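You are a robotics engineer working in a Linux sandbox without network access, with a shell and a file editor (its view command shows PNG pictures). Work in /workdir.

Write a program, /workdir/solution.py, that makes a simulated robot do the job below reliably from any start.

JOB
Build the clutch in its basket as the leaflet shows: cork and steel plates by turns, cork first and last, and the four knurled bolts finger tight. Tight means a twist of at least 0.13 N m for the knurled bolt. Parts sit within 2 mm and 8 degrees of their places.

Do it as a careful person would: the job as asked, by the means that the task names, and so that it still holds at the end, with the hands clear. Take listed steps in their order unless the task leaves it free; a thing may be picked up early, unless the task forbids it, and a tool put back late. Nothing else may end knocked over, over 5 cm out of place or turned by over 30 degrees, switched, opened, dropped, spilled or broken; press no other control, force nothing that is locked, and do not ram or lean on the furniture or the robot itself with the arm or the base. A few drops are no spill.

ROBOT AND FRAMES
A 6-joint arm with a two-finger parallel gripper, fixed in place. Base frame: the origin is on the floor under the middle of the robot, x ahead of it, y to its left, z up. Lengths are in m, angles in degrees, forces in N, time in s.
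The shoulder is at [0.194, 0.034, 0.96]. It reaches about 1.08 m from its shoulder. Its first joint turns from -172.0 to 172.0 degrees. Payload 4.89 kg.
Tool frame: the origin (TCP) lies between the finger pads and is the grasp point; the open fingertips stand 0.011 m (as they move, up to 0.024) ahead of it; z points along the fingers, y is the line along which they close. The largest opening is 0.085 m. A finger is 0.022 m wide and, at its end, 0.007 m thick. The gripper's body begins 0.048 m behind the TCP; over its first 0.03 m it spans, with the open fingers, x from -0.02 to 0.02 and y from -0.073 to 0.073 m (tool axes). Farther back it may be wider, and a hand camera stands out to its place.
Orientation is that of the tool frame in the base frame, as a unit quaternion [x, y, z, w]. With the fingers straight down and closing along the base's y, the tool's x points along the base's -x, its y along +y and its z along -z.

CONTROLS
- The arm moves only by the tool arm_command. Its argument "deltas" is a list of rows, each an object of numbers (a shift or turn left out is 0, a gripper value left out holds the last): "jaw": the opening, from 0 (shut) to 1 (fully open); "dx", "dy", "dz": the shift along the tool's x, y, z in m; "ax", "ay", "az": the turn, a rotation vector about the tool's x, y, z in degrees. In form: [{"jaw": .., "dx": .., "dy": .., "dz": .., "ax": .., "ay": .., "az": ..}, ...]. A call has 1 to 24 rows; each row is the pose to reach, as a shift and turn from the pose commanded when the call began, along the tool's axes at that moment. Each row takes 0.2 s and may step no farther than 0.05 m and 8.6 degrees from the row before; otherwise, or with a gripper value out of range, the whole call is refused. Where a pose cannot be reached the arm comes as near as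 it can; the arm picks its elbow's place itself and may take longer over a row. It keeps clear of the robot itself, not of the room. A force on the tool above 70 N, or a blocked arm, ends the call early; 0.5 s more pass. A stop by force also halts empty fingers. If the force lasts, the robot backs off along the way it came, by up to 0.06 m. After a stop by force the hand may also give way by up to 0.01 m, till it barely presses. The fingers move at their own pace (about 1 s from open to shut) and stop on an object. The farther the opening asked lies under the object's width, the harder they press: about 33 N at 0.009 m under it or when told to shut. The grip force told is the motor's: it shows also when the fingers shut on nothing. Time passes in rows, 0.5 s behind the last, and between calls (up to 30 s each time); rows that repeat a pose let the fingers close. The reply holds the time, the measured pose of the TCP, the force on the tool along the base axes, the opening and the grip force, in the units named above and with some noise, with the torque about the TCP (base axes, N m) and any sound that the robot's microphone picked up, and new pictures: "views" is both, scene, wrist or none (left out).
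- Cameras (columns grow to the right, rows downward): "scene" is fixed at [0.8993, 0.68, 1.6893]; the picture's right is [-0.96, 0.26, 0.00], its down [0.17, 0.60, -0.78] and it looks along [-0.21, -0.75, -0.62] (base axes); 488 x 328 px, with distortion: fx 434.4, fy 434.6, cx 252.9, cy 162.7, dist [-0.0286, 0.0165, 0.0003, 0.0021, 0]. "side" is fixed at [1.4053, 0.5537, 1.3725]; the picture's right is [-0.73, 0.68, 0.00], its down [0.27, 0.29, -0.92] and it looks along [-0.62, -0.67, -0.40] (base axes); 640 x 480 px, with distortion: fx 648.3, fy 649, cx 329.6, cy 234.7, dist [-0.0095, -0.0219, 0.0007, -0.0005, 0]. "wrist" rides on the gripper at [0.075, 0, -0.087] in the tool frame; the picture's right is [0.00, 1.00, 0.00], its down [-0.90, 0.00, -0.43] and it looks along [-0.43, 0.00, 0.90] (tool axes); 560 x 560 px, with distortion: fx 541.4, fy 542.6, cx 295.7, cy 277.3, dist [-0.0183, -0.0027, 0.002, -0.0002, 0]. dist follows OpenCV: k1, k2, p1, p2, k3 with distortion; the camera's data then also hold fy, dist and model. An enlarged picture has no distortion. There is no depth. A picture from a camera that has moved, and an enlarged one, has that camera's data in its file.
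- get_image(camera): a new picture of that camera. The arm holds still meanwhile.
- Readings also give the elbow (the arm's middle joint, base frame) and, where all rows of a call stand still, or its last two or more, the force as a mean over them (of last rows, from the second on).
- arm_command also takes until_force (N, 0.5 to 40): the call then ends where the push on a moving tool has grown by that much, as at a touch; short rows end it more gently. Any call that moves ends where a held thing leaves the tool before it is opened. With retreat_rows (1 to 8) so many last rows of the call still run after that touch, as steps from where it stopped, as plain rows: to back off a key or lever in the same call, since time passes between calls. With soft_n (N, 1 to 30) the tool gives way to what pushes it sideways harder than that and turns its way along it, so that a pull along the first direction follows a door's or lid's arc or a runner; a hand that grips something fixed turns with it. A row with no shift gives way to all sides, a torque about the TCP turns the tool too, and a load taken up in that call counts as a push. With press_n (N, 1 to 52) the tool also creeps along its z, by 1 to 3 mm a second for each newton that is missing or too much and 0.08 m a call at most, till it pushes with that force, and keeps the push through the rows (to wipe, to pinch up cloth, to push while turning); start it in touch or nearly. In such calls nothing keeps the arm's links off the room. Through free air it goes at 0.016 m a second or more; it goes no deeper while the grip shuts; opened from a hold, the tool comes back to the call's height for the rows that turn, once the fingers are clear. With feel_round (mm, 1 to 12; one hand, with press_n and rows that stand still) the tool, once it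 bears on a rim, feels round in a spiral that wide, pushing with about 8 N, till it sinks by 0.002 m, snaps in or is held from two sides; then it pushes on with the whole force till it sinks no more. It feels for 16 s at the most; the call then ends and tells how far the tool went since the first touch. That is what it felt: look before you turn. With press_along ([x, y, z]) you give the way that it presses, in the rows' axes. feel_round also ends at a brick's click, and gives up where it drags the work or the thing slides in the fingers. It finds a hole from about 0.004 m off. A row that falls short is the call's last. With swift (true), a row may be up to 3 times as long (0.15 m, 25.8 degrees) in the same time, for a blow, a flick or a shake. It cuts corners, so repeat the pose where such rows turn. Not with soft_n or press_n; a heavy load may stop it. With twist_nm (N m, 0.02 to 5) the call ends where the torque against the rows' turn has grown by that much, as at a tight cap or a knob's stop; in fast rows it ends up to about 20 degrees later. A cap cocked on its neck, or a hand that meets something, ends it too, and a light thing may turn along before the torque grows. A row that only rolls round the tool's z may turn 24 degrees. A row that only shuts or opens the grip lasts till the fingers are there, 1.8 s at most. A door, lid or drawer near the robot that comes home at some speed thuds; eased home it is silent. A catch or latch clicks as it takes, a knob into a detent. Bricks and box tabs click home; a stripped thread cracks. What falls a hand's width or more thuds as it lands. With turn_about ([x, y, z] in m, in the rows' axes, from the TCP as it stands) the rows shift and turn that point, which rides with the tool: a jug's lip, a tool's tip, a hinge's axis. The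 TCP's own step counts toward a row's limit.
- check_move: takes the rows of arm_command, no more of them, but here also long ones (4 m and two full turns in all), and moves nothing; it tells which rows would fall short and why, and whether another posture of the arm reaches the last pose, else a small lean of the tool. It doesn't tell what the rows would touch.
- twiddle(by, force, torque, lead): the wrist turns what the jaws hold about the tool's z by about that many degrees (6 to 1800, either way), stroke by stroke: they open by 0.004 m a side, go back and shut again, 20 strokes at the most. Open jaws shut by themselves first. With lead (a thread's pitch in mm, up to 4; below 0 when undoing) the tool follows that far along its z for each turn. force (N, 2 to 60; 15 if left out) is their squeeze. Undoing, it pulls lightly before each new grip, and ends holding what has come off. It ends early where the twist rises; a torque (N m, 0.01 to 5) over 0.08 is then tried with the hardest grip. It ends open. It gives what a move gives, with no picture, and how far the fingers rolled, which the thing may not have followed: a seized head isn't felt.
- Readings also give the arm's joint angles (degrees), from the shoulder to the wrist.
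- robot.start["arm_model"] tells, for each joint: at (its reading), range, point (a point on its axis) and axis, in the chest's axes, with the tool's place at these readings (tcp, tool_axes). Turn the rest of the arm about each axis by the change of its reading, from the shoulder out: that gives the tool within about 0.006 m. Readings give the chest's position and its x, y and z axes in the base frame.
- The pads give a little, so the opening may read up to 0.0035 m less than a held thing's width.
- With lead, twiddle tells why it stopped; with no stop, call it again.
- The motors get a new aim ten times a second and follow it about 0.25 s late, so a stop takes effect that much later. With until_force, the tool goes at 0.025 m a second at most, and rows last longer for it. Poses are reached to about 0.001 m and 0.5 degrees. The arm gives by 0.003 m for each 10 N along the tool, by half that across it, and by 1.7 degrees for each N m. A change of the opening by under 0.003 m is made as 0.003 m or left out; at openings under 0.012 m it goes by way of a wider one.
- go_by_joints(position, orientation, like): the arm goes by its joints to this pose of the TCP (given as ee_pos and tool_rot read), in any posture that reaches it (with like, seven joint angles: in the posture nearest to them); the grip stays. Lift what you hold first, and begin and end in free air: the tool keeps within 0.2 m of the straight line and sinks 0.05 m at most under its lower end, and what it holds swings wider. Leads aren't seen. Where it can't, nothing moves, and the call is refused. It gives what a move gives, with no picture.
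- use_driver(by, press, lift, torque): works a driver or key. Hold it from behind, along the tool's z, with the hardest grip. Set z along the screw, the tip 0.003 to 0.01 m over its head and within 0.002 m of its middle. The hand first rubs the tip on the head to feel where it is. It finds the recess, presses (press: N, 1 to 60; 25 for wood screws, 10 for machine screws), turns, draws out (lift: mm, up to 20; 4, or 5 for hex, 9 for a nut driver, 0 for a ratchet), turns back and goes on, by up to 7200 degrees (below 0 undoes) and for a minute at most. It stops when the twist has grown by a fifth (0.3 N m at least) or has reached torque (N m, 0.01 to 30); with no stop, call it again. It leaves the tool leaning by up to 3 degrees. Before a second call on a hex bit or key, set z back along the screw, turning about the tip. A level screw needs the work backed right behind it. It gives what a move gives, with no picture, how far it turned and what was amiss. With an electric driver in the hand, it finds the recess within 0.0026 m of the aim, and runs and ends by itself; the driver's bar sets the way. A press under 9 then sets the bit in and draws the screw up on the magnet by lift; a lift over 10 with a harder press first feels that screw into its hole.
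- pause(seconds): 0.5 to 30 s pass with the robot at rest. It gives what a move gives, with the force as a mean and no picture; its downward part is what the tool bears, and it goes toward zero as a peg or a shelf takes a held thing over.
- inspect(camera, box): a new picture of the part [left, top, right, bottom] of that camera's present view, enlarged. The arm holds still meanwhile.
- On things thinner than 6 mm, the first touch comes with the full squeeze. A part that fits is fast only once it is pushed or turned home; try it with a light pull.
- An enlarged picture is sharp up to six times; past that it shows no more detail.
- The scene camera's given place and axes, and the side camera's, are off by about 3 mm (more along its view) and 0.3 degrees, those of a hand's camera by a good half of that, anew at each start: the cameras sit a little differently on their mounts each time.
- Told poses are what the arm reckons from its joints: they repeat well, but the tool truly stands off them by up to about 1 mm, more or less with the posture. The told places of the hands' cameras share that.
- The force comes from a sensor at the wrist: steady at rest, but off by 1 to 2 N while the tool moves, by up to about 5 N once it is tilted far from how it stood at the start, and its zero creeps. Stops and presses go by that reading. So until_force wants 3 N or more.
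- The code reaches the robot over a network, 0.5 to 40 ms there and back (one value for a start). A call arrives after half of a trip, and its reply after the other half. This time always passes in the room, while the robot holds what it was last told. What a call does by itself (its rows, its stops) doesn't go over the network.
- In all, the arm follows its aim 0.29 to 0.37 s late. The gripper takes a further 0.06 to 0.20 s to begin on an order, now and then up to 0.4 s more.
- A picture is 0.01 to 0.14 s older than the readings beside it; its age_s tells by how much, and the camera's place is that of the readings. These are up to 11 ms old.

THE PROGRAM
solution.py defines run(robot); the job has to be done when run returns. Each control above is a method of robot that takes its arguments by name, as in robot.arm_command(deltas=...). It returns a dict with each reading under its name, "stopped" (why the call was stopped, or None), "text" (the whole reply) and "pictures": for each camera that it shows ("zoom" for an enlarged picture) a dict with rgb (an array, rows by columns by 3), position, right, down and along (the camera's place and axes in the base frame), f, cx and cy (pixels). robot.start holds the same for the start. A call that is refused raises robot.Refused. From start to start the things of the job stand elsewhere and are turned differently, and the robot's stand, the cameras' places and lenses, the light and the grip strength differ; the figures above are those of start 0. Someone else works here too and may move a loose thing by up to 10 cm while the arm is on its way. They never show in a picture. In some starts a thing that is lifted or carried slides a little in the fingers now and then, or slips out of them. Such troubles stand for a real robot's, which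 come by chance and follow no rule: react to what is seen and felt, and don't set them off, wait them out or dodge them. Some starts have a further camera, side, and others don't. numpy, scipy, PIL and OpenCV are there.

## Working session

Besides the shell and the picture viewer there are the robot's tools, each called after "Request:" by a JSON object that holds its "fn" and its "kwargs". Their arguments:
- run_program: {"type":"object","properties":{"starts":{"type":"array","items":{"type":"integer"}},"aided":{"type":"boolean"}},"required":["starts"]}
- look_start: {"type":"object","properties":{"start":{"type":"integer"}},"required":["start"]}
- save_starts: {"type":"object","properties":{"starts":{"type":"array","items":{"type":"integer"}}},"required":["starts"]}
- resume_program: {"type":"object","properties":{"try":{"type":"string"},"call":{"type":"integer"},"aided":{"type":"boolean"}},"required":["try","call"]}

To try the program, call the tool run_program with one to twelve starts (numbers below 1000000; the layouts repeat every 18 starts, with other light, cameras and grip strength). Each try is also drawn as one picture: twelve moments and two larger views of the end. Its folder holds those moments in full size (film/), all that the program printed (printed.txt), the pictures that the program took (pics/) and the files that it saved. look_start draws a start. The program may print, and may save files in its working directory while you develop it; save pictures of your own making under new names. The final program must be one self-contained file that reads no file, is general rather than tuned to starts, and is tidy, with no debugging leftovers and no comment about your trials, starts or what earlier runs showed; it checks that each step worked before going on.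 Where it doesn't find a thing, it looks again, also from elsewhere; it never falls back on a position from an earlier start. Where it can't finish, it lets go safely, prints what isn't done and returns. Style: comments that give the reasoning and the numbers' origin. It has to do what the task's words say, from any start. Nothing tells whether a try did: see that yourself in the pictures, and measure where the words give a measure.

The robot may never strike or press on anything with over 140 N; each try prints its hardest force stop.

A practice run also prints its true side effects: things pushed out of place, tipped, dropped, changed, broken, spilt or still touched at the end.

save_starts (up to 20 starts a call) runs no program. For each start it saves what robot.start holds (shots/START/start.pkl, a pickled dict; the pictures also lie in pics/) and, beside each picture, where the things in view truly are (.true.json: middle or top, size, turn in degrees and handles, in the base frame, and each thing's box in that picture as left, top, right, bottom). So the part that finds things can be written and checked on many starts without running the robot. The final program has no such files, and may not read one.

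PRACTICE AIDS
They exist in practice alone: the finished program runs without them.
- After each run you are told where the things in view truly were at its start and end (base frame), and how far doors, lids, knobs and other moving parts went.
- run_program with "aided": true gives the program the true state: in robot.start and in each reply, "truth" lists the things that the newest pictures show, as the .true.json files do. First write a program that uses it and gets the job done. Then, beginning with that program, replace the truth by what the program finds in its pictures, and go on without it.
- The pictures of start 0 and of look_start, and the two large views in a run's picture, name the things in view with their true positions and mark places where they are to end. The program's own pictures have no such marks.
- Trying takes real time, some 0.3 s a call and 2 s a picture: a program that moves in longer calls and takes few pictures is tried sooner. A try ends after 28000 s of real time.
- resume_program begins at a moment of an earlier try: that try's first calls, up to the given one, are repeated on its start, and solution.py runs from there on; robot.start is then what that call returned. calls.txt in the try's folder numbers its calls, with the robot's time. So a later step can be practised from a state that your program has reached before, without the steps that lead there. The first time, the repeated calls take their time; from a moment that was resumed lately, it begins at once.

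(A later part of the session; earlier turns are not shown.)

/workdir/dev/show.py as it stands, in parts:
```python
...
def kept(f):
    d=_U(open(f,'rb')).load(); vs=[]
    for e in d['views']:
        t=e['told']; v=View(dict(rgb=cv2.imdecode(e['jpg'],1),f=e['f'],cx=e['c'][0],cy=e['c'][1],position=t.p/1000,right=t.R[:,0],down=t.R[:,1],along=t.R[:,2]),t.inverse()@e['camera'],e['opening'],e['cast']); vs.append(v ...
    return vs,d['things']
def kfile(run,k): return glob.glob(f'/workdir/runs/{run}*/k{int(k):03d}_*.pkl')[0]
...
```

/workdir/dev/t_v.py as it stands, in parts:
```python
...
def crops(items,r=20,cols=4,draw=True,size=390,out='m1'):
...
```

```bash
cd /workdir && f='grep -v -E "^\[.{10}\]    (spring|bolt|cork plate|steel plate|thrust washer|hub|pressure plate) \["'; for s in 10 16 17; do echo "#### $s"; sed -n '/== step 10/,$p' runs/027_start$s/log.txt | grep -v -E "^\[.{10}\]    (spring|bolt|cork plate|steel plate|thrust washer|hub|pressure plate) \[" | grep -v -E "^ " | cut -c1-150; done
```

```text
#### 10
[ 285   757] == step 10 thrust button k54 clock 452
[ 289   766]   study thrust button 0.75 [ 466.4 -841.3  749.9] [-1.   0.8 -3.4] tilt 1.2
[ 289   767]    grasp cost 4.3 of 4536
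[ 292   778]   hover 0.47 [-0.23 -0.13 -0.01] lean 9 spread 4.5
[ 295   786]   gripped 16.8 of 16.5 short 0.0 [-0.7, 0.4, 0.0] 24.2
[ 298   794]   unmoved 0.32 best 0.32
[ 298   794]   load 0.32 moved [0.11 0.   0.08] [ 0. -0.  0.]
[ 298   794]   aim [ 0.8   0.35 33.9 ] [ 0.1  0.1 -0.2]
[ 300   798]   unmoved 0.3 best 0.3
[ 300   798]   load 0.3 moved [0.07 0.01 0.05] [ 0. -0.  0.]
[ 300   798] MISHAP the thrust button doesn't show in the hand k 58
[ 303   815]   set down thrust button 30 1 [891. -79. 743.] short 0.0
[ 310   830]   seat 0.13 [ 1.48 -0.53 -2.51] [0.3 0.9 0. ]
[ 335   879]    thrust button [ 678. -860.  740.] 0.88 [ 669. -849.  749.] 0.3
[ 335   880]    thrust button [ 637. -807.  740.] 0.87 [ 639. -813.  750.] 0.31
[ 335   881]    thrust button [ 670. -843.  740.] 0.87 [ 672. -835.  749.] 0.29
[ 335   881]    thrust button [890. -58. 740.] 0.83 [890. -65. 754.] 0.33
[ 335   882]    thrust button [ 638. -789.  740.] 0.79 [ 636. -796.  773.] 0.26
[ 335   883]    thrust button [ 646. -824.  740.] 0.75 [ 638. -819.  748.] 0.24
[ 335   883] survey 12 furniture 6 missing {}
[ 340   905]   study thrust button 0.32 [ 644.2 -806.9  752.7] [5.  5.7 3.1] tilt 22.4
[ 340   906]    grasp cost 47.6 of 4356
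[ 342   911]   hover 0.09 [ 1.87 -0.18 -0.  ] lean 33 spread 4.5
[ 342   911] MISHAP the thrust button has been moved k 62
[ 343   914]   SHORT [ -1.42769912   2.52810757 -39.3556373 ] None None
[ 343   914] MISHAP no clear way k 62
[ 344   915]   SHORT [ -0.9         1.8       -30.9556373] None None
[ 344   915] Traceback (most recent call last):
TypeError: 'NoneType' object is not subscriptable

[ 344   915] END steps left 9 clock 557.6 cpu 53 MB 262
#### 16
[ 279   736] == step 10 thrust button k53 clock 421
[ 283   743]    beside spring 0.93 [ 776.3 -511.7  751.2] [ 0.6  0.9 -0.1] tilt 0.3
[ 283   743]   study thrust button 0.66 [ 734.9 -542.8  757.5] [-0.1  0.2  0.6] tilt 1.7
[ 283   744]    grasp cost 0.5 of 4536
[ 286   754]   hover 0.51 [ 0.26 -0.31  0.  ] lean 0 spread 4.5
[ 289   761]   gripped 16.9 of 16.5 short 0.0 [0.2, -0.3, 0.2] 26.6
[ 292   770]   unmoved 0.28 best 0.29
[ 292   770]   load 0.28 moved [-0.11  0.02 -0.08] [ 0.  0. -0.]
[ 292   770] MISHAP the thrust button doesn't show in the hand k 56
[ 294   783]   set down thrust button 30 1 [ 536. -700.  743.] short 0.0
[ 301   795]   seat 0.1 [-1.99  0.29 -3.94] [-0.2 -0.6  0.1]
[ 326   844]    thrust button [ 516. -707.  740.] 0.93 [ 519. -706.  750.] 0.34
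[ 326   844] survey 12 furniture 6 missing {}
[ 330   858]   study thrust button 0.47 [ 520.8 -706.2  746.4] [ 1.8 -0.  -3.3] tilt 86.9
[ 330   859]    grasp cost 90 of 1660
[ 330   859]    grasp cost 0.6 of 1660
[ 332   865]   hover 0.29 [0.44 0.14 0.01] lean 3 spread 4.5
[ 332   865] MISHAP the thrust button has been moved k 60
[ 337   874]   seat 0.13 [-2.22 -0.48 -2.52] [-0.2 -0.4  0. ]
[ 362   922]    thrust button [ 515. -706.  740.] 0.93 [ 519. -707.  749.] 0.4
[ 362   922] survey 12 furniture 6 missing {}
[ 366   936]   study thrust button 0.44 [ 520.8 -706.4  746.7] [ 2.   0.8 -1.8] tilt 86.5
[ 366   938]    grasp cost 90 of 1660
[ 366   938]    grasp cost 0.5 of 1660
[ 368   943]   hover 0.32 [0.2  0.15 0.01] lean 3 spread 4.5
[ 371   951]   gripped 16.9 of 16.5 short 0.0 [-0.3, 0.8, 0.2] 26.7
[ 374   964]   set down thrust button 90 1 [ 472. -458.  749.] short 0.0
[ 380   975]   study thrust button 0.36 [ 462.1 -463.3  747.4] [-2.2  1.8  0.3] tilt 92.7
[ 380   976]    grasp cost 76.5 of 1660
[ 383   986]   hover 0.52 [ 0.22 -0.15  0.01] lean 57 spread 4.5
[ 386   993]   gripped 16.4 of 16.5 short 0.0 [3.2, -0.9, -0.8] 27.0
[ 390  1008]   unmoved 0.12 best 0.42
[ 390  1008]   load 0.42 moved [ 3.03  0.5  -2.37] [ 0.1  5.  -0.1]
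[ 390  1008]   aim [ 3.88  4.29 34.53] [ 3.9 -3.4 -0.1]
[ 392  1011]   unmoved 0.39 best 0.41
[ 392  1011]   load 0.39 moved [0.01 0.03 0.01] [ 0.  0. -0.]
[ 392  1011]   aim [ 0.22  0.01 15.96] [-0.1  0.1 -0.1]
[ 394  1030]   end 12.5 drop 6 True [-0.7, 1.1, 1.9]
[ 397  1038]   unmoved 0.37 best 0.43
[ 397  1038]   load 0.37 moved [0.01 0.03 0.01] [ 0.  0. -0.]
[ 397  1038]   aim [ 0.64  0.41 15.16] [-0.1  0.1 -0.1]
[ 399  1056]   end 12.4 drop 6 True [-0.8, 1.5, 1.8]
[ 402  1064]   unmoved 0.37 best 0.44
[ 402  1064]   load 0.37 moved [-0.    0.01  0.  ] [ 0.  0. -0.]
[ 402  1065]   aim [-0.57 -0.09 15.65] [-0.   0.1 -0.1]
[ 404  1083]   end 12.5 drop 6 True [-1.4, 1.7, 1.8]
[ 407  1090]   unmoved 0.37 best 0.42
[ 407  1090]   load 0.37 moved [-0.    0.01  0.  ] [ 0.  0. -0.]
[ 407  1090]   aim [-0.25 -0.18 15.72] [-0.   0.1 -0.1]
[ 409  1111]   end 12.2 drop 6 True [-1.4, 1.4, 2.2]
[ 412  1120]   unmoved 0.37 best 0.44
[ 412  1120]   load 0.37 moved [0. 0. 0.] [ 0.  0. -0.]
[ 412  1120]   aim [-0.12  0.25 15.59] [ 0.   0.1 -0.1]
[ 414  1135]   end 12.3 drop 6 True [-0.8, 1.1, 1.8]
[ 417  1144]   unmoved 0.38 best 0.38
[ 417  1144]   load 0.38 moved [-0.  0.  0.] [ 0.  0. -0.]
[ 417  1144]   aim [ 0.32 -0.36 15.75] [-0.2  0.3 -0.1]
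[ 419  1155]   end 11.1 drop 6 True [-0.5, 1.1, 1.1]
[ 421  1160] MISHAP the thrust button doesn't go in k 73
[ 424  1176]   set down thrust button 90 1 [  92. -829.  750.] short 3.3
[ 431  1190]   seat 0.07 [-2.22  1.75  0.26] [-0.1  0.3 -0.1]
[ 456  1239]    thrust button [  78. -828.  740.] 0.88 [  80. -828.  749.] 0.32
[ 456  1239]    thrust button [  92. -817.  740.] 0.35 [  85. -826.  755.] 0.29
[ 456  1239] survey 12 furniture 6 missing {}
[ 460  1260]   study thrust button 0.4 [  81.7 -829.9  746.8] [ 1.3 -2.1 -2.5] tilt 90.1
[ 460  1261]    grasp cost 90 of 1660
[ 460  1261]    grasp cost 0.1 of 1660
[ 462  1266]   hover 0.55 [-0.46  0.12  0.01] lean 0 spread 4.5
[ 465  1273]   gripped 16.9 of 16.5 short 0.0 [-0.5, 0.1, 0.3] 26.8
[ 468  1288]   set down thrust button 90 1 [ 532. -706.  749.] short 0.0
[ 474  1297]   study thrust button 0.41 [ 524.7 -711.3  746. ] [ 1.3  0.3 -0.9] tilt 87.6
[ 474  1298]    grasp cost 68.3 of 1720
[ 476  1302]   hover 0.38 [0.25 0.14 0.  ] lean 52 spread 4.5
[ 479  1308]   gripped 16.4 of 16.5 short 0.0 [3.6, -1.0, -0.5] 26.7
[ 483  1322]   unmoved 0.2 best 0.43
[ 483  1322]   load 0.43 moved [-2.62 -0.11  5.01] [ 0.8  6.8 -0.8]
[ 483  1322]   aim [-2.72 -2.06 31.97] [ 5.7 -3.9  0.1]
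[ 485  1326]   unmoved 0.42 best 0.45
[ 485  1326]   load 0.42 moved [ 0.   -0.02 -0.01] [ 0. -0. -0.]
[ 485  1326]   aim [ 0.46  0.13 15.79] [0.  0.3 0.1]
[ 487  1336]   end 10.7 drop 6 True [-0.9, 1.4, 1.7]
[ 490  1342]   unmoved 0.46 best 0.54
[ 490  1342]   load 0.46 moved [-0.01 -0.01 -0.02] [ 0. -0. -0.]
[ 490  1342]   aim [ 0.36  0.16 15.29] [0.  0.3 0.1]
[ 492  1352]   end 10.5 drop 6 True [0.0, 1.2, 1.5]
[ 495  1358]   unmoved 0.42 best 0.53
[ 495  1358]   load 0.42 moved [ 0.   -0.   -0.01] [-0. -0.  0.]
[ 495  1358]   aim [-0.49  0.23 15.18] [-0.   0.4  0. ]
[ 497  1368]   end 10.5 drop 6 True [-0.6, 1.6, 2.1]
[ 500  1374]   unmoved 0.37 best 0.5
[ 500  1374]   load 0.37 moved [-0.   -0.   -0.01] [-0. -0.  0.]
[ 500  1374]   aim [-0.16  0.37 15.91] [-0.1  0.4 -0.1]
[ 502  1385]   end 10.4 drop 6 True [-0.2, 1.8, 1.5]
[ 505  1390]   unmoved 0.43 best 0.43
[ 505  1390]   load 0.43 moved [ 0.02  0.   -0.  ] [-0. -0. -0.]
[ 505  1390]   aim [-0.31 -1.09 14.98] [-0.1  0.4  0.1]
[ 507  1399]   end 10.4 drop 6 True [-0.6, 1.3, 1.7]
[ 510  1405]   unmoved 0.41 best 0.5
[ 510  1405]   load 0.41 moved [ 0.   -0.01 -0.01] [ 0. -0. -0.]
[ 510  1405]   aim [ 0.04  0.19 15.7 ] [-0.1  0.4  0.1]
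[ 512  1415]   end 10.5 drop 6 True [-0.8, 1.3, 2.2]
[ 514  1421] MISHAP the thrust button doesn't go in k 86
[ 517  1437]   set down thrust button 90 1 [ 532. -706.  749.] short 0.0
[ 520  1443] Traceback (most recent call last):
TypeError: 'NoneType' object is not subscriptable

[ 520  1443] END steps left 9 clock 801.3 cpu 88 MB 261
#### 17
[ 346   879] == step 10 thrust button k59 clock 515
[ 350   888]   study thrust button 0.81 [ 294.4 -364.4  749.7] [0.2 0.3 0.1] tilt 176.8
[ 350   888]    grasp cost 90 of 4536
[ 350   903]    grasp cost 90 of 4536
[ 350   903] MISHAP no way to take the thrust button k 60
[ 355   921]   seat 0.13 [ 2.47 -0.05 -2.12] [-0.  -0.2 -0. ]
[ 380   972]    thrust button [ 296. -368.  741.] 0.78 [ 294. -365.  749.] 0.81
[ 380   972] survey 12 furniture 6 missing {}
[ 384   988]   study thrust button 0.79 [ 294.4 -364.3  749.6] [0.3 0.4 0.3] tilt 177.2
[ 384   988]    grasp cost 90 of 4536
[ 384   998]    grasp cost 90 of 4536
[ 384   998] MISHAP no way to take the thrust button k 63
[ 389  1017]   seat 0.1 [ 1.12 -2.31 -1.14] [ 0.1 -0.3  0. ]
[ 390  1018]   SHORT [ -1.14932507  -0.23282411 -37.79940695] None None
[ 414  1064]    thrust button [ 648. -571.  740.] 0.92 [ 650. -571.  764.] 0.35
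[ 414  1064]    thrust button [ 745. -727.  740.] 0.9 [ 741. -721.  748.] 0.41
[ 414  1064] survey 12 furniture 6 missing {}
[ 419  1085]   study thrust button 0.07 [ 733.  -713.5  747.6] [-7.5  7.7 -0.3] tilt 85.2
[ 419  1085] MISHAP the thrust button isn't where it was k 66
[ 420  1087]   SHORT [ -1.33674046  -0.09007883 -95.19940695] None None
[ 420  1087] Traceback (most recent call last):
TypeError: 'NoneType' object is not subscriptable

[ 420  1087] END steps left 9 clock 649.8 cpu 104 MB 256
```

```bash
cd /workdir && cat src/c_vision.py src/d_bench.py; cat dev/show.py dev/t_v.py
```

```text
# --------------------------------------------------------------------------------------------
# Pictures, and fitting shapes to them
# --------------------------------------------------------------------------------------------

class View:
    """A picture without distortion, with its camera. Only hand pictures have an opening."""

    def __init__(self, picture, mount=Pose(), opening=None, cast=None):
        self.f, self.centre = picture["f"], np.array([picture["cx"], picture["cy"]])
        self.rgb = picture["rgb"]
        self.matrix = np.array([[self.f, 0, self.centre[0]], [0, self.f, self.centre[1]], [0, 0, 1]])
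        if "dist" in picture:
            given = self.matrix * [[1, 1, 1], [1, picture["fy"] / self.f, 1], [1, 1, 1]]
            maps = cv2.initUndistortRectifyMap(given, np.array(picture["dist"]), None, self.matrix,
                                               self.rgb.shape[1::-1], cv2.CV_32FC1)
            self.rgb = cv2.remap(self.rgb, *maps, cv2.INTER_CUBIC, borderMode=cv2.BORDER_REPLICATE)
        axes = np.array([picture["right"], picture["down"], picture["along"]]).T
        self.told = Pose(1000 * np.array(picture["position"]), Rotation.from_matrix(axes).as_matrix())
        self.camera = self.told @ mount
        self.tool = self.told @ CAMERA.inverse()
        self.opening, self.cast = opening, cast

    def project(self, points):
        c = self.camera.local(points)
        return self.centre + self.f * c[..., :2] / c[..., 2:]

    def on_plane(self, pixels, z):
        rays = (pixels - self.centre) / self.f @ self.camera.R[:, :2].T + self.camera.axis
        return self.camera.p + rays * (z - self.camera.p[2]) / rays[..., 2:]

    def scale(self, point):
        """Pixels to the millimetre at a point."""
        return self.f / self.camera.local(point)[2]

    def frames(self, pixels, margin=3):
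        return ((pixels > margin) & (pixels < np.array(self.rgb.shape[1::-1]) - margin)).all(-1)

    def behind_fingers(self, points, margin=0.5):
        hidden = np.zeros(points.shape[:-1], bool)
        if self.opening is not None:
            eye = self.tool.local(self.camera.p)
            ray = self.tool.local(points) - eye + 1e-6
            for low, high in finger_boxes(self.opening):
                a, b = (low - margin - eye) / ray, (high + margin - eye) / ray
                enter = np.minimum(a, b).max(-1)
                hidden |= (enter < np.maximum(a, b).min(-1)) & (enter < 1)
        return hidden

    @functools.lru_cache(maxsize=10)
    def smooth(self, blur):
        return cv2.GaussianBlur(self.rgb.astype(np.float32), (0, 0), blur)

    @functools.lru_cache(maxsize=4)
    def grain(self, blur):
        """The direction of the edges (as cosine and sine of twice their normal's angle), with a
        length of 1 at a clear edge and 0 where there is none, spread out by a blur."""
        gx, gy = (cv2.Sobel(self.smooth(max(0.8, blur / 2)), cv2.CV_32F, *d) for d in ((1, 0), (0, 1)))
        xx, yy, xy = (gx * gx).sum(2), (gy * gy).sum(2), (gx * gy).sum(2)
        faint = (36 / max(1, blur / 2)) ** 2
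        return cv2.GaussianBlur(np.dstack([xx - yy, 2 * xy]) / (xx + yy + faint)[..., None], (0, 0), blur)

    def tints(self):
        """Red against green, blue against green, and brightness, as logarithms."""
        r, g, b = np.moveaxis(np.log(self.smooth(0.8) + 4), 2, 0)
        return np.dstack([r - g, b - g, g])

    def own_cast(self):
        """The light's and camera's colour cast, from the green bench, whose tints are -0.2 and
        -0.25 where steel shows grey. A warm or cold cast hardly changes their sum."""
        tints = self.tints().reshape(-1, 3)
        red, blue, light = tints.T
        green = (red + blue < -0.32) & (abs(red - blue) < 0.6) & (light > 3.6)
        return np.median(tints[green], 0) + [0.2, 0.25, 0] if green.mean() > 0.02 else np.array([0, 0, 4.7])

    def labels(self):
        """The material at each pixel. The limits lie midway between the materials' tints."""
        cast = self.own_cast() if self.cast is None else self.cast
        red, blue, light = np.moveaxis(self.tints() - cast, 2, 0)
        grey = (abs(red - 0.01) < 0.11) & (blue > -0.13)
        labels = np.select(
            [(red > 0.36) & (blue > -0.45 * red),
             (light < -0.75) & (blue > -0.3) & (red > -0.16) | (light < -1.15) & (blue > -0.4),
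             (red < -0.1) & (blue < -0.13) & (blue > -0.5),
             grey & (light < -0.12),
             grey,
             blue < -1.15,
             (red > 0.05) & (blue < np.maximum(0.3 * light - 0.62, -0.7)),
             (red > 0.17) & (blue > -1.3 * red),
             (red > 0.12) & (blue < -0.24)],
            [RED, BLACK, GREEN, DARK, GREY, YELLOW, BRASS, BROWN, WOOD], MIXED).astype(np.uint8)
        for box in [] if self.opening is None else finger_boxes(self.opening):
            corners = self.tool(list(itertools.product(*(box + [[-1.5], [1.5]]).T)))
            # What lies beside or behind the lens is out of the picture anyway.
            corners += np.outer(np.clip(10 - self.camera.local(corners)[:, 2], 0, None), self.camera.axis)
            cv2.fillConvexPoly(labels, cv2.convexHull(self.project(corners).astype(np.int32)), UNSEEN)
        return labels

    def silhouette(self, thing, margin=0.0):
        points = thing.skin
        pixels = self.project(points[self.camera.local(points)[:, 2] > 20])
        mask = np.zeros(self.rgb.shape[:2], np.uint8)
        u, v = pixels[self.frames(pixels, 0)].astype(int).T
        mask[v, u] = 1
        scale = self.f / max(self.camera.local(points)[:, 2].min(), 80)
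        size = 2 * round((0.6 * thing.shape.mesh + margin) * scale) + 1
        return cv2.dilate(mask, cv2.getStructuringElement(cv2.MORPH_ELLIPSE, (size, size))) > 0


def sample(image, pixels):
    pixels = pixels.astype(np.float32)
    return cv2.remap(image, pixels[..., 0], pixels[..., 1], cv2.INTER_LINEAR,
                     borderMode=cv2.BORDER_REPLICATE)


def visible_edges(view, shape, pose, others=(), creases=True, most=900):
    """The shape's edge samples that the camera sees, and which of them are outlines.
    `others` are things that may stand in the way."""
    point, _, n, m = shape.edges.transpose(1, 0, 2)
    sight = unit(pose.local(view.camera.p) - point)
    front_n, front_m = (n * sight).sum(1) > 0, (m * sight).sum(1) > 0
    outline = front_n != front_m
    keep = outline | (creases & front_n & front_m & ((n * m).sum(1) < 0.85))
    keep = np.flatnonzero(keep)[:most]  # the samples are stored in random order
    edges, outline, sight = shape.edges[keep], outline[keep], sight[keep]

    world = pose(edges[:, 0])
    keep = view.frames(view.project(world)) & ~view.behind_fingers(world)
    start = edges[:, 0] + 1.5 * shape.cell * unit(edges[:, 2] + edges[:, 3])
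    rays = start[:, None] + np.geomspace(1, 90, 48)[:, None] * sight[:, None]
    keep &= ~shape.holds(rays).any(1)
    for other in others:
        if level_distance(other.pose.p, pose.p) < other.shape.radius + shape.radius + 30:
            keep[keep] = ~other.shape.blocks((other.pose.inverse() @ pose)(rays[keep, 4:]))
    return edges[keep], outline[keep]


def picture_normals(view, pose, edges):
    """The pixels of edge samples, and the directions across the edges there."""
    pixel = view.project(pose(edges[:, 0]))
    along = unit(view.project(pose(edges[:, 0] + 0.1 * edges[:, 1])) - pixel)
    return pixel, along[:, ::-1] * [1, -1]


def find_edges(view, pixel, normal, reach):
    """Looks across each model edge, `reach` pixels either way, for a picture edge that runs
    the same way. Gives its offset, and a weight from 0 (none) to 1 (clear)."""
    steps = np.linspace(-1, 1, 17) * max(reach, 2.5)
    blur = 0.8 * 1.5 ** max(0, round(np.log(reach / 4) / np.log(1.5)))
    line, image = pixel[:, None] + steps[:, None] * normal[:, None], view.smooth(blur)
    # Scaled so that a step edge gives about its height in grey levels at any blur.
    across, aslant = (
        1.25 * np.hypot(blur, 1.2) * np.linalg.norm(sample(image, line + d) - sample(image, line - d), axis=2)
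        for d in (normal[:, None], normal[:, None, ::-1] * [1, -1]))
    left, mid, right = across[:, :-2], across[:, 1:-1], across[:, 2:]
    # Contrast counts only up to a point, so a near edge wins over a stronger one farther off.
    clear = np.clip(mid - 1.5 * aslant[:, 1:-1], 0, None)
    clear = clear ** 2 / (clear ** 2 + 15 ** 2) * (mid >= left) * (mid >= right)
    best = np.argmax(clear * mid ** 0.25 * np.exp(-(steps[1:-1] / steps[-1]) ** 2), axis=1)
    left, mid, right, clear = (v[np.arange(len(best)), best] for v in (left, mid, right, clear))
    between = np.clip(0.5 * (left - right) / np.minimum(left - 2 * mid + right, -1e-6), -1, 1)
    return steps[best + 1] + between * (steps[1] - steps[0]), clear


def edge_terms(view, shape, pose, reach, others):
    """Per edge sample: the point, how a shift of it changes its misfit, the misfit (mm across
    the line of sight) and the weight."""
    edges, outline = visible_edges(view, shape, pose, others, creases=reach < 2.5)
    if not len(edges):
        return np.zeros((0, 3)), np.zeros((0, 3)), np.zeros(0), np.zeros(0)
    pixel, normal = picture_normals(view, pose, edges)
    scale = view.scale(pose(shape.middle))
    offset, clear = find_edges(view, pixel, normal, reach * scale)
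    # A picture edge belongs to the nearest model edge that runs the same way, as with the
    # upper and lower edge of a thin plate.
    found = pixel + offset[:, None] * normal
    rival = cKDTree(pixel).query(found, np.minimum(np.arange(1, 5), len(pixel)))[1]
    apart = abs(((found[:, None] - pixel[rival]) * normal[rival]).sum(2))
    parallel = abs((normal[rival] * normal[:, None]).sum(2)) > 0.95
    clear = clear * ~(parallel & (apart < abs(offset[:, None]) - 0.25 * scale)).any(1)
    points = pose(edges[:, 0])
    slope = np.stack([((view.project(points + 0.01 * e) - pixel) * normal).sum(1)
                      for e in (X, Y, Z)], 1) / (0.01 * scale)
    misfit = offset / scale
    weight = clear * np.where(outline, 1, 0.7) / (1 + (misfit / max(0.4 * reach, 0.4 / scale)) ** 2)
    return points, slope, misfit, weight


EDGE_NOISE = 0.6  # mm; neighbouring samples err alike, so each counts for less than its scatter


def refine(views, shape, pose, play, others=(), reaches=(3, 2, 1.2, 0.7, 0.5)):
    """Moves a pose till the shape's edges lie on those of the pictures. `play` tells how far
    it may be off: level, in height, in tilt and in yaw."""
    level, height, tilt, yaw = play
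    stiffness = np.diag(1 / np.array([level, level, height, tilt, tilt, yaw]) ** 2)
    moved = np.zeros(6)
    for reach in np.repeat(reaches, 2):
        middle = pose(shape.middle)
        terms = [edge_terms(view, shape, pose, reach, others) for view in views]
        points, slope, misfit, weight = map(np.concatenate, zip(*terms))
        J = np.hstack([slope, np.radians(np.cross(points - middle, slope))])
        Jw = J.T * weight / EDGE_NOISE ** 2
        step = np.linalg.solve(Jw @ J + stiffness, Jw @ misfit - stiffness @ moved)
        if not shape.period:
            step[3:] -= pose.axis * (step[3:] @ pose.axis)
        moved += step
        pose = pose.turned(turn(step[3:]), middle) + step[:3]
    return pose


def support(views, shape, pose, others=(), within=0.5):
    """The share of the shape's visible outline that has a picture edge on it."""
    found = [np.zeros(5)]  # so that a few samples alone prove nothing
    for view in views:
        edges, _ = visible_edges(view, shape, pose, others, creases=False)
        if len(edges):
            near = max(within * view.scale(pose(shape.middle)), 1.0)
            offset, clear = find_edges(view, *picture_normals(view, pose, edges), 1.5 * near)
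            found.append(clear * (abs(offset) < near))
    return float(np.concatenate(found).mean())


def colour_share(views, shape, pose, others, colours):
    """The share of the shape's visible surface that has one of the colours."""
    points = pose(shape.skin[:400])
    hits = [np.zeros(3)]
    for view in views:
        rays = points[:, None] + np.arange(3, 60, 1.5)[:, None] * unit(view.camera.p - points)[:, None]
        pixels = view.project(points)
        seen = view.frames(pixels)
        for other in others:
            if level_distance(other.pose.p, pose.p) < other.shape.radius + shape.radius + 30:
                seen &= ~other.shape.blocks(other.pose.local(rays))
        labels = view.labels[tuple(np.rint(pixels[seen]).astype(int).T[::-1])]
        hits.append(np.isin(labels[labels != UNSEEN], colours))
    return float(np.concatenate(hits).mean())


def best_guesses(views, shape, guesses, shifts, blur, others=(), count=4):
    """Tries each guessed pose at each shift, by edges and colour; gives the best few."""
    scores = np.zeros((len(guesses), len(shifts)))
    skin = shape.skin[:40]
    for view in views:
        centre = guesses[0](shape.middle)
        grain = view.grain(round(max(blur * view.scale(centre), 0.8), 1))
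        paint = cv2.blur(np.isin(view.labels, shape.colours).astype(np.float32), (3, 3))
        for score, pose in zip(scores, guesses):
            edges = visible_edges(view, shape, pose, others, most=160)[0][:70]
            if len(edges) > 10:
                centre = pose(shape.middle)
                moved = (view.project(centre + shifts) - view.project(centre))[:, None]
                pixel, normal = picture_normals(view, pose, edges)
                double = np.stack([normal[:, 0] ** 2 - normal[:, 1] ** 2, 2 * normal.prod(1)], 1)
                score += sample(grain, pixel + moved).reshape(len(shifts), -1) @ double.ravel() / len(edges)
                score += 0.5 * sample(paint, view.project(pose(skin)) + moved).mean(1)
    return [guesses[i] + shifts[scores[i].argmax()] for i in np.argsort(-scores.max(1))[:count]]


def calibrate(views, pose):
    """Fits the camera's place on its mount together with the basket's pose, from views of the
    basket with the tool turned and leaning in different ways."""
    # The task gives the mount's error as about 1.5 mm and 0.15 degrees.
    stiffness = np.diag(1 / np.array([20, 20, 20, 0.05, 0.05, 3, 2, 2, 2, 0.2, 0.2, 0.2]) ** 2)
    moved, mount = np.zeros(12), Pose()
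    for reach in np.repeat((4, 3, 2, 1.2, 0.7, 0.5), 2):
        H, g = stiffness.copy(), -stiffness @ moved
        for view in views:
            points, slope, misfit, weight = edge_terms(view, BASKET, pose, reach, ())
            eye = view.camera
            J = np.hstack([slope, np.radians(np.cross(points - pose.p, slope)), -slope @ eye.R,
                           -np.radians(np.cross(points - eye.p, slope)) @ eye.R])
            Jw = J.T * weight / EDGE_NOISE ** 2
            H, g = H + Jw @ J, g + Jw @ misfit
        step = np.linalg.solve(H, g)
        moved += step
        pose = pose.turned(turn(step[3:6]), pose.p) + step[:3]
< truncated lines 280-323 >
...e.axis, up) > (5 if shape.radius < 20 else 0):
        return pose
    return pose.turned(swing(pose.axis, up), pose(shape.middle))


def identify(views, shape, spot, others):
    """How a part lies that shows over a spot of the bench's top: its pose and likeness."""
    def best(poses):
        # Nothing lies under the bench's top.
        scores = [likeness(views, shape, pose, others)
                  * (1 if pose(shape.skin)[:, 2].min() > spot[2] - 3 else 0.5) for pose in poses]
        return poses[np.argmax(scores)], max(scores)

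    def settled(pose):
        pose = refine(views, shape, pose, (4, 5, 6, 0.1), others, (4, 2.6))
        if shape.period:
            turned = [pose @ upright(0 * Z, a) for a in np.arange(0, shape.period, 3)]
            pose, = best_guesses(views, shape, turned, lattice(1, 1), 1.0, others, 1)
        return refine(views, shape, pose, (3, 4, 4, 4), others, (2, 1.2, 0.7))

    if shape in SMALL:
        lying = tilts(0, 22, 48, 70, 90, step=21) + ([] if shape is SPRING else tilts(112, 180, step=30))
        guesses = best_guesses(views, shape, [resting(shape, R, spot) for R in lying],
                               lattice(7.5, 1.5, range(0, 23, 2)), 0.9, others, 6)
        return best([refine(views, shape, pose, (3, 3, 12, 12), others, (2, 1.2, 0.7)) for pose in guesses])
    poses = []
    for lying in (tilts(0, step=1), tilts(8, 17, step=8)):
        guesses = [resting(shape, R, spot + Z * lift) for R in lying for lift in (0, BOARD_TOP, RAIL_TOP)]
        guesses = best_guesses(views, shape, guesses, lattice(10, 2, (0, 3)), 1.6, others, len(poses) + 1)
        poses += [settled(pose) for pose in guesses]
        pose, like = best(poses)
        if like > 0.55:
            break
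    return pose, like


# How a part shows from above: its colours, the heights at which it may show, the ring that it
# fills and the ring that it leaves free.
MARKS = {PRESSURE_PLATE: ([BRASS, YELLOW], (6, 20), (0, 50), (56, 62)),
         HUB: ([GREY, DARK], (6,), (0, 50), (56, 62)),
         CORK: ([BROWN], (6, 20), (43, 52), (30, 38)),
         STEEL: ([GREY, DARK], (6, 20), (43, 51), (28, 35)),
         WASHER: ([BRASS, YELLOW], (6, 20), (11, 17), (20, 24)),
         SPRING: ([YELLOW], (12, 20), (0, 8), (18, 23)),
         BOLT: ([BLACK, DARK], (12, 20, 32), (0, 8), (20, 25)),
         BUTTON: ([GREY], (12, 20, 32), (0, 6), (16, 21))}


class Plan:
    """A piece of the bench from above, put together from the labels of several pictures.
    Rows run along the x axis of `frame`, whose origin is the piece's middle."""
    CELL = 2.0

    def __init__(self, views, frame, depth, width):
        self.views, self.frame = views, frame
        self.size = np.int32([depth / self.CELL, width / self.CELL])
        self.labels = [view.labels.copy() for view in views]

    def place(self, cell, height=0.0):
        return self.frame([*self.CELL * (cell - self.size / 2), height])

    def cells(self, points):
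        return np.int32(np.rint(self.frame.local(points)[:, :2] / self.CELL + self.size / 2))

    def hide(self, thing, margin=1.0):
        for view, labels in zip(self.views, self.labels):
            labels[view.silhouette(thing, margin)] = UNSEEN

    def keep_to(self, outline):
        """Paints over all that lies beyond an outline: the floor is as grey as steel."""
        for view, labels in zip(self.views, self.labels):
            u, v = np.meshgrid(*map(np.arange, labels.shape[::-1]))
            cells = self.cells(view.on_plane(np.dstack([u, v]), self.frame.p[2]).reshape(-1, 3))
            inside = outline[tuple(np.clip(cells, 0, self.size - 1).T)]
            labels[inside.reshape(labels.shape) == 0] = GREEN

    def share(self, colours, height):
        """Per cell, the share of the pictures that show one of the colours at that height."""
        hits = seen = np.zeros(self.size, np.uint8)
        table = np.uint8(np.isin(np.arange(256), colours))
        for view, labels in zip(self.views, self.labels):
            origin, row, column = (view.camera.local(self.place(np.array(cell), height))
                                   for cell in ((0, 0), (1, 0), (0, 1)))
            warped = cv2.warpPerspective(
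                labels, view.matrix @ np.array([column - origin, row - origin, origin]).T,
                self.size[::-1], flags=cv2.INTER_NEAREST | cv2.WARP_INVERSE_MAP)
            hits, seen = hits + cv2.LUT(warped, table), seen + (warped != UNSEEN)
        return np.float32(hits) / np.maximum(seen, 1)

    def ring(self, share, inner, outer):
        """The mean of a map over a ring round each cell."""
        n = int(outer / self.CELL) + 1
        radius = self.CELL * np.hypot(*np.mgrid[-n:n + 1, -n:n + 1])
        kernel = np.float32((radius >= inner) & (radius <= outer))
        return cv2.filter2D(share, -1, kernel / kernel.sum(), borderType=cv2.BORDER_CONSTANT)

    def spots(self, shape):
        """The spots of the bench's top over which the shape's mark shows, the clearest first."""
        colours, heights, filled, free = MARKS[shape]
        shares = [self.share(colours, height) for height in heights]
        score = np.max([self.ring(s, *filled) - 0.7 * self.ring(s, *free) for s in shares], 0)
        while score.max() > 0.22:
            cell = np.array(np.unravel_index(score.argmax(), score.shape))
            yield self.place(cell), score.max()
            cv2.circle(score, cell[::-1], int(max(filled[1], 18) / self.CELL), 0, -1)

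    def views_of(self, point, radius, count=3):
        """The pictures that show most of what is round a point, the nearest first."""
        round_it = point + [r * heading(a) for r in (radius, radius / 2) for a in range(0, 360, 30)]

        def shown(view):
            pixels = view.project(round_it)
            u, v = np.int32(pixels[view.frames(pixels)]).T
            return (view.labels[v, u] != UNSEEN).sum() / len(round_it)
        views = sorted(self.views, key=lambda v: np.linalg.norm(v.camera.p - point) / 3000 - shown(v))
        return views[:1] + [view for view in views[1:count] if shown(view) > 0.3]


def bench_top(plan, base):
    """The cells that belong to the bench (all that its green encloses) and can be reached."""
    parts, _ = ndimage.label(cv2.blur(plan.share([GREEN], 0), (7, 7)) > 0.9)
    green = np.argwhere(parts == np.bincount(parts.ravel(), minlength=2)[1:].argmax() + 1)
    top, reached = np.zeros((2, *plan.size), np.uint8)
    cv2.fillConvexPoly(top, cv2.convexHull(np.int32(green[:, ::-1])), 1)
    cv2.circle(reached, plan.cells(base[None])[0, ::-1], int(REACH / plan.CELL), 1, -1)
    return top * reached


def find_leaflet(plan):
    """The leaflet's stand, as a list of one or none: paper that hides more of the bench than
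    any part does, and whose straight edge toward the robot is its foot."""
    patch = cv2.blur(plan.share([GREY, DARK, RED, BLACK, BRASS, BROWN, MIXED], 0), (5, 5)) > 0.7
    parts, _ = ndimage.label(cv2.morphologyEx(np.uint8(patch), cv2.MORPH_OPEN, np.ones((9, 9))))
    large = plan.CELL ** 2 * np.bincount(parts.ravel()) > 1.5 * np.pi * HUB.radius ** 2
    points = plan.CELL * (np.argwhere(large[parts] & (parts > 0)) - plan.size / 2)
    if not len(points):
        return []

    def front(yaw):
        ahead = points @ heading(yaw)[:2]
        return points[ahead > np.percentile(ahead, 99.8) - 6]
    yaw = max(np.arange(-50, 50, 0.5), key=lambda a: len(front(a)))
    ahead, along = (front(yaw) @ turn(Z, yaw)[:2, :2]).T
    foot = upright(0 * Z, yaw) @ Pose([ahead.max() + 3, (along.min() + along.max()) / 2, 0])
    return [Thing(LEAFLET, plan.frame @ foot)]


def find_boards(plan, others):
    """The wooden boards: of each size the rectangle that holds most wood, with green round it."""
    wood, green = (cv2.resize(plan.share([colour], BOARD_TOP), None, fx=0.5, fy=0.5,
                              interpolation=cv2.INTER_AREA) for colour in (WOOD, GREEN))
    cell, boards, yaws = 2 * plan.CELL, [], np.arange(0, 180, 4)
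    for shapes, count in (([RACK], 2), ([PEG_BOARD, BOLT_BOARD, WASHER_BOARD], 3)):
        n = int(shapes[0].radius / cell) + 5
        cells = cell * np.dstack([*np.mgrid[-n:n + 1, -n:n + 1], np.zeros((2 * n + 1,) * 2)])
        scores = []
        for yaw in yaws:
            beyond = (abs(cells @ turn(Z, yaw)) - shapes[0].skin.max(0))[..., :2].max(2)
            inside, rim = (np.float32(m / m.sum()) for m in (beyond < 0, (beyond > 0) & (beyond < 9)))
            scores.append(cv2.filter2D(wood - 2 * green, -1, inside) + cv2.filter2D(green - wood, -1, rim) / 2)
        scores = np.array(scores)
        for _ in range(count):
            if scores.max() < 0.4:
                break
            yaw, *at = np.unravel_index(scores.argmax(), scores.shape)
            pose = upright(plan.place(2 * np.array(at) + 0.5), plan.frame.yaw + yaws[yaw])
            views, fits = plan.views_of(pose.p, shapes[0].radius, 4), []
            for shape in shapes:
                guesses = [pose @ upright(0 * Z, half + a) for half in range(0, shape.period, 180) for a in (-2, 0, 2)]
                guess, = best_guesses(views, shape, guesses, lattice(20, 2), 2, others, 1)
                fits.append(Thing(shape, refine(views, shape, guess, (4, 0.1, 0.01, 2), others, (2.4, 1.5))))
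            boards.append(max(fits, key=lambda t: support(views, t.shape, t.pose, others)))
            taken = cv2.convexHull(plan.cells(boards[-1].skin)[:, ::-1] // 2)
            taken = cv2.dilate(cv2.fillConvexPoly(np.zeros(wood.shape, np.uint8), taken, 1), np.ones((3, 3))) > 0
            wood[taken] = scores[:, taken] = 0
    return boards


def find_parts(plan, shape, count, others):
    """Up to so many parts of a shape, the surest first. They are hidden in the plan, so that
    their colours don't mislead the search for the next shape."""
    found = []
    for spot, mark in itertools.islice(plan.spots(shape), count + (5 if shape in SMALL else 2)):
        if sum(t.sure > 1.3 for t in found) == count:
            break
        pose, like = identify(plan.views_of(spot, shape.radius + 8), shape, spot, others)
        thing = Thing(shape, pose, mark + like)
        note("  ", shape.name, spot.round(), round(mark, 2), thing.centre.round(), round(like, 2))  #D
        if (like > LIKELY or mark > 0.9) and all(np.linalg.norm(thing.centre - t.centre) > 10 for t in found):
            found.append(thing)
    found = sorted(found, key=lambda thing: -thing.sure)[:count]
    for thing in found:
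        plan.hide(thing)
    return found


def bare_spots(plan, top):
    """Spots of the bench's top, each with the radius within which all is green."""
    green = np.uint8(cv2.blur(plan.share([GREEN], 0), (3, 3)) > 0.5) * top
    clear = plan.CELL * cv2.distanceTransform(green, cv2.DIST_L2, 5)
    return [(plan.place(cell), clear[tuple(cell)]) for cell in 6 * np.argwhere(clear[::6, ::6] > 30)]


def find_things(views, basket, base, known, wanted):
    """Surveys the bench: gives its furniture (leaflet and boards), the loose parts and the
    bare spots."""
    plan = Plan(views, basket @ Pose(-70 * X), 760, 1560)
    top = bench_top(plan, base)
    plan.keep_to(top)
    bare = bare_spots(plan, top)
    for thing in known:
        plan.hide(thing)
    furniture = find_leaflet(plan)
    for thing in furniture:
        plan.hide(thing, 6)
    furniture += find_boards(plan, known)
    loose = []
    for shape in LARGE + SMALL:
        if wanted[shape]:
            loose += find_parts(plan, shape, wanted[shape], known + loose)
    return furniture, loose, bare


def lies_on(upper, lower):
    """Whether, seen from above, one thing hides a piece of the other."""
    if upper is lower or level_distance(upper.centre, lower.centre) > 130:
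        return False
    a, b = upper.skin, lower.skin
    gap, below = cKDTree(b[:, :2]).query(a[:, :2], distance_upper_bound=1.2)
    over = np.isfinite(gap)
    return over.sum() > 5 and np.mean(a[over, 2] - b[below[over], 2]) > 1


def basket_in(view, guess, base):
    """Looks for the basket's red, square base plate near a guess. Gives the middle of the red,
    and the basket's pose (x toward the robot) or None."""
    red = cv2.morphologyEx(np.uint8(view.labels == RED), cv2.MORPH_OPEN, np.ones((3, 3)))
    points = view.on_plane(np.argwhere(red)[:, ::-1], guess[2])
    points = points[np.linalg.norm(points - guess, axis=1) < 170]
    if len(points) < 100:
        return guess, None
    middle, sides, yaw = cv2.minAreaRect(np.float32(points[:, :2]))
    middle, eye = np.append(middle, guess[2]), view.camera.p
    # Its apparent size tells how far below the camera it really is.
    pose = upright(eye + (middle - eye) * BASE_SIDE / max(sides) - 7 * Z,
                   yaw + 90 * round(wrap(bearing(base - middle) - yaw) / 90))
    pose = refine([view], BASKET, pose, (5, 15, 0.1, 3), reaches=(5, 3, 2, 1.2))
    return middle, pose if support([view], BASKET, pose, within=1) > LIKELY else None
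"""show.py run k1 k2 ... : overlays of kept views -> pics/m1.png"""
exec(open('/workdir/dev/load.py').read())
note=lambda *a:0
class _U(pickle.Unpickler):
    def persistent_load(self,p): return globals()[p[1]] if p[0]=='S' else None
def kept(f):
    d=_U(open(f,'rb')).load(); vs=[]
    for e in d['views']:
        t=e['told']; v=View(dict(rgb=cv2.imdecode(e['jpg'],1),f=e['f'],cx=e['c'][0],cy=e['c'][1],position=t.p/1000,right=t.R[:,0],down=t.R[:,1],along=t.R[:,2]),t.inverse()@e['camera'],e['opening'],e['cast']); vs.append(v)
    return vs,d['things']
def kfile(run,k): return glob.glob(f'/workdir/runs/{run}*/k{int(k):03d}_*.pkl')[0]
if __name__=='__main__':
    run=sys.argv[1]; ims=[]; args=[a for a in sys.argv[2:] if a[0]!='-']
    for k in args:
        f=kfile(run,k); vs,ts=kept(f)
        for v in vs:
            im=overlay(v,[] if '-n' in sys.argv else [(t.shape,t.pose,[o for o in ts if o is not t]) for t in ts],k=520/v.rgb.shape[0])
            cv2.putText(im,f.split('/')[-1][:-4],(5,20),0,.6,(255,255,255),2); ims.append(im)
    c=3 if len(ims)!=4 else 2
    while len(ims)%c: ims.append(0*ims[0])
    cv2.imwrite('/workdir/pics/m1.png',np.vstack([np.hstack(ims[i:i+c]) for i in range(0,len(ims),c)]))
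__name__='x'
exec(open('/workdir/dev/show.py').read())
def crop(v,p,r=20,size=390):
    c=v.project(p); h=r*v.scale(p); k=size/(2*h)
    M=np.array([[k,0,size/2-k*c[0]],[0,k,size/2-k*c[1]]]); return cv2.warpAffine(bgr(v),M,(size,size),flags=cv2.INTER_CUBIC),M
def crops(items,r=20,cols=4,draw=True,size=390,out='m1'):
    ims=[]
    for v,t,*o in items:
        im,M=crop(v,t.centre,r,size)
        if draw:
            e,_=visible_edges(v,t.shape,t.pose,o[0] if o else ())
            for p in v.project(t.pose(e[:,0]))@M[:,:2].T+M[:,2] if len(e) else []: cv2.circle(im,tuple(int(round(c*16)) for c in p),16,(255,0,255),-1,cv2.LINE_AA,4)
        ims.append(im)
    while len(ims)%cols: ims.append(0*ims[0])
    cv2.imwrite(f'/workdir/pics/{out}.png',np.vstack([np.hstack(ims[i:i+cols]) for i in range(0,len(ims),cols)]))
```

```bash
cd /workdir && sed -n 1,45p src/d_bench.py; ls runs/027_start1/k05* runs/027_start1/k06* runs/027_start1/k07* | xargs -n1 basename | tr '\n' ' '; python3 dev/show.py 027_start1/ 56 58 60 -n 2>&1 | tail -1; sed -i "s#runs/{run}\*/k#runs/{run}/k#" dev/show.py; cat > /tmp/a.py <<'E'
exec(open('/workdir/dev/t_v.py').read())
it=[]
for run,ks in (('027_start1',(56,58,60)),('027_start16',(59,)),('027_start2',(52,)),('027_start17',(60,))):
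    for k in ks:
        vs,ts=kept(kfile(run,k)); print(kfile(run,k)[-14:])
        it+=[(v,ts[0]) for v in vs]
crops(it,r=22,draw=False)
E
python3 /tmp/a.py
```

```text
# --------------------------------------------------------------------------------------------
# Finding the things on the bench
# --------------------------------------------------------------------------------------------

LARGE = (PRESSURE_PLATE, HUB, CORK, STEEL, WASHER)  # what may lie on top comes first
SMALL = (SPRING, BOLT, BUTTON)
LIKELY = 0.3  # right poses have a likeness of 0.45 to 0.95, empty places of under 0.2


def tilts(*angles, step):
    """Turns that lay the upright axis over by these angles, toward all sides."""
    return [turn(heading(a), angle) for angle in angles
            for a in np.linspace(0, 360, max(1, round(360 * np.sin(np.radians(angle)) / step)), False)]


def lattice(level, step, heights=(0,)):
    across = np.arange(-level, level + step / 2, step)
    return np.array(list(itertools.product(across, across, heights)), float)


def likeness(views, shape, pose, others):
    """How well a pose explains the pictures, from 0 to 1: by edges, less where the colour is
    wrong. Half a part in its own colour is enough, as bright metal mirrors what is round it."""
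    colour = colour_share(views, shape, pose, others, shape.colours)
    return support(views, shape, pose, others) * min(1, 0.2 + 1.6 * colour)


def resting(shape, R, point):
    """The pose, so turned, whose middle is over a point and whose lowest part is level with it."""
    points = (shape.skin - shape.middle) @ R.T
    return Pose(point - R @ shape.middle - Z * points[:, 2].min(), R)


def levelled(shape, pose):
    """A part that shows within a few degrees of upright (or upside down) stands on a level
    face; that tells more than the pictures do about a small one."""
    up = Z * np.sign(pose.axis[2])
    if angle_between(pose.axis, up) > (5 if shape.radius < 20 else 0):
        return pose
    return pose.turned(swing(pose.axis, up), pose(shape.middle))


def identify(views, shape, spot, others):
k050_aim.pkl k051_seat.pkl k052_seat.pkl k053_survey.pkl k054_seat.pkl k055_survey.pkl k056_study.pkl k057_hover.pkl k058_study.pkl k059_hover.pkl k060_study.pkl k061_hover.pkl k062_study.pkl k063_hover.pkl k064_seat.pkl k065_survey.pkl k066_study.pkl k067_hover.pkl k068_study.pkl k069_hover.pkl k070_seat.pkl k071_survey.pkl k072_study.pkl k073_hover.pkl k074_study.pkl k075_hover.pkl k076_study.pkl k077_hover.pkl k078_aim.pkl k079_aim.pkl IndexError: list index out of range
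k056_study.pkl
k058_study.pkl
k060_study.pkl
k059_study.pkl
k052_study.pkl
k060_study.pkl
```

View /workdir/pics/m1.png

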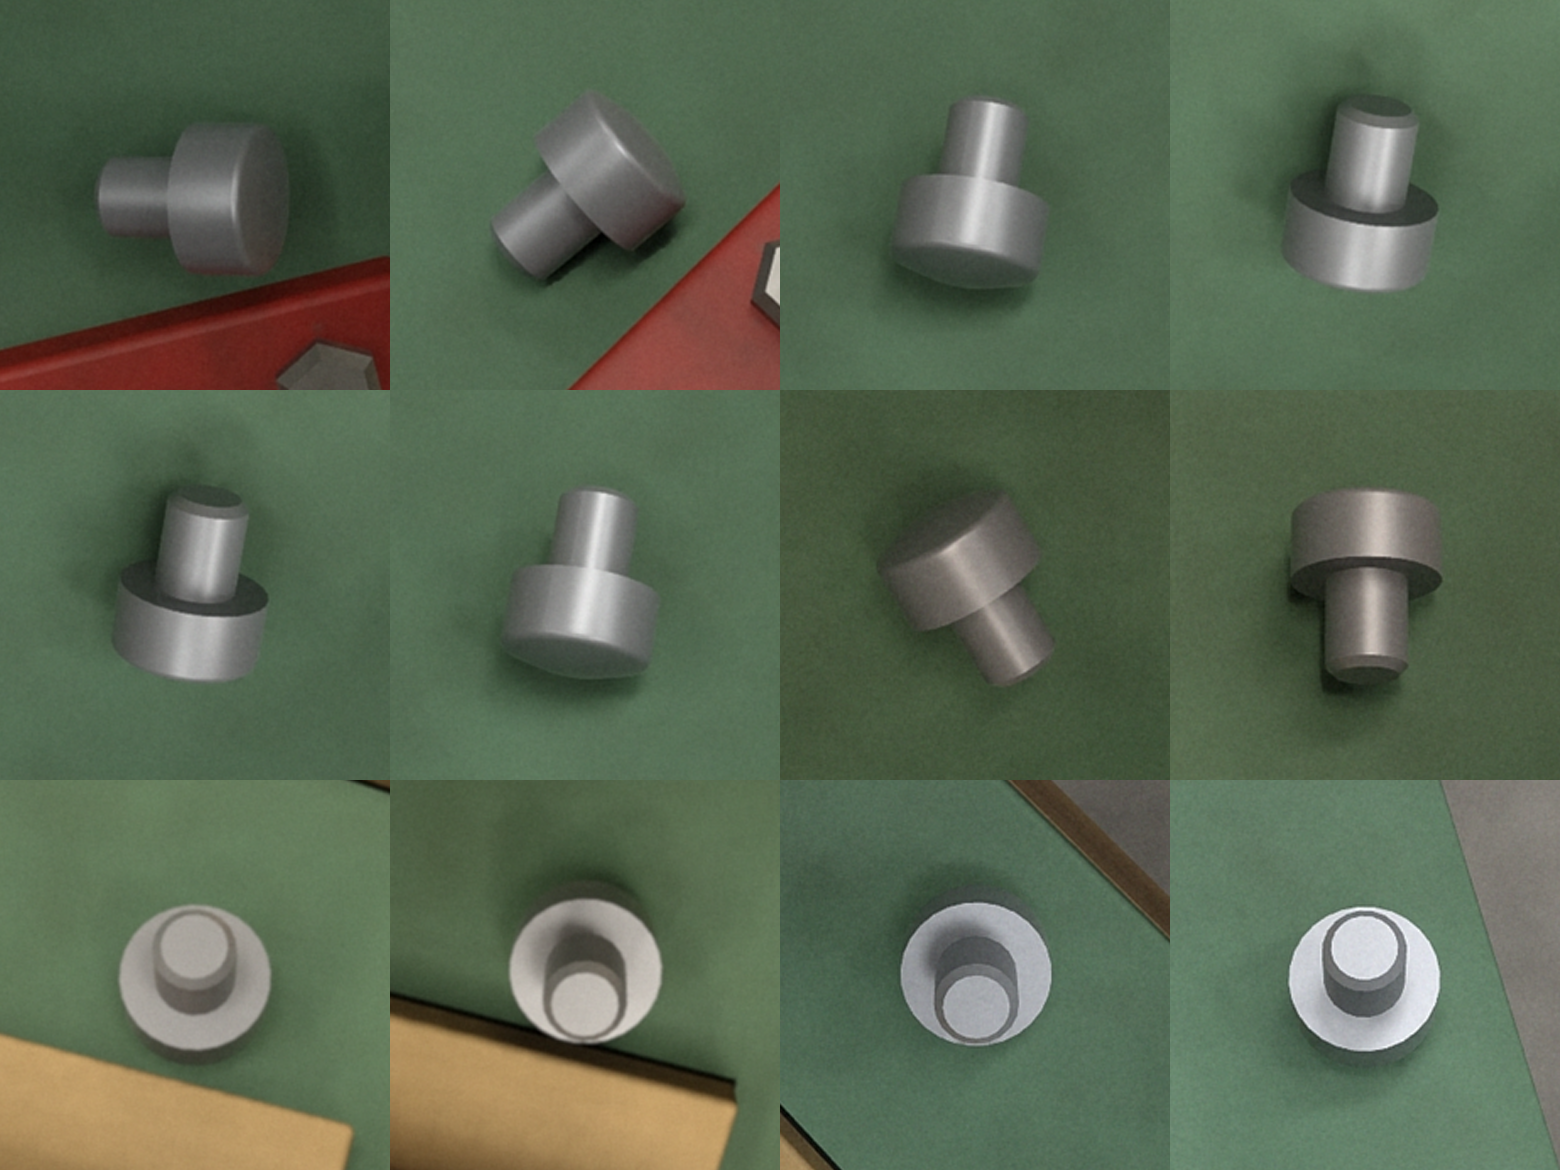

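```bash
cd /workdir && cat > /tmp/a.py <<'E'
exec(open('/workdir/dev/t_v.py').read())
it=[]
for run,ks in (('027_start1',(77,78,79)),('027_start16',(55,56,65,66,67)),('027_start10',(56,57,58)),('027_start14',(54,))):
    for k in ks:
        vs,ts=kept(kfile(run,k)); print(kfile(run,k)[-14:])
        it+=[(vs[0],ts[0])]
crops(it,r=26,draw=True)
E
python3 /tmp/a.py
```

```text
k077_hover.pkl
1/k078_aim.pkl
1/k079_aim.pkl
k055_hover.pkl
/k056_load.pkl
k065_study.pkl
k066_hover.pkl
6/k067_aim.pkl
k056_hover.pkl
0/k057_aim.pkl
/k058_load.pkl
/k054_seat.pkl
```

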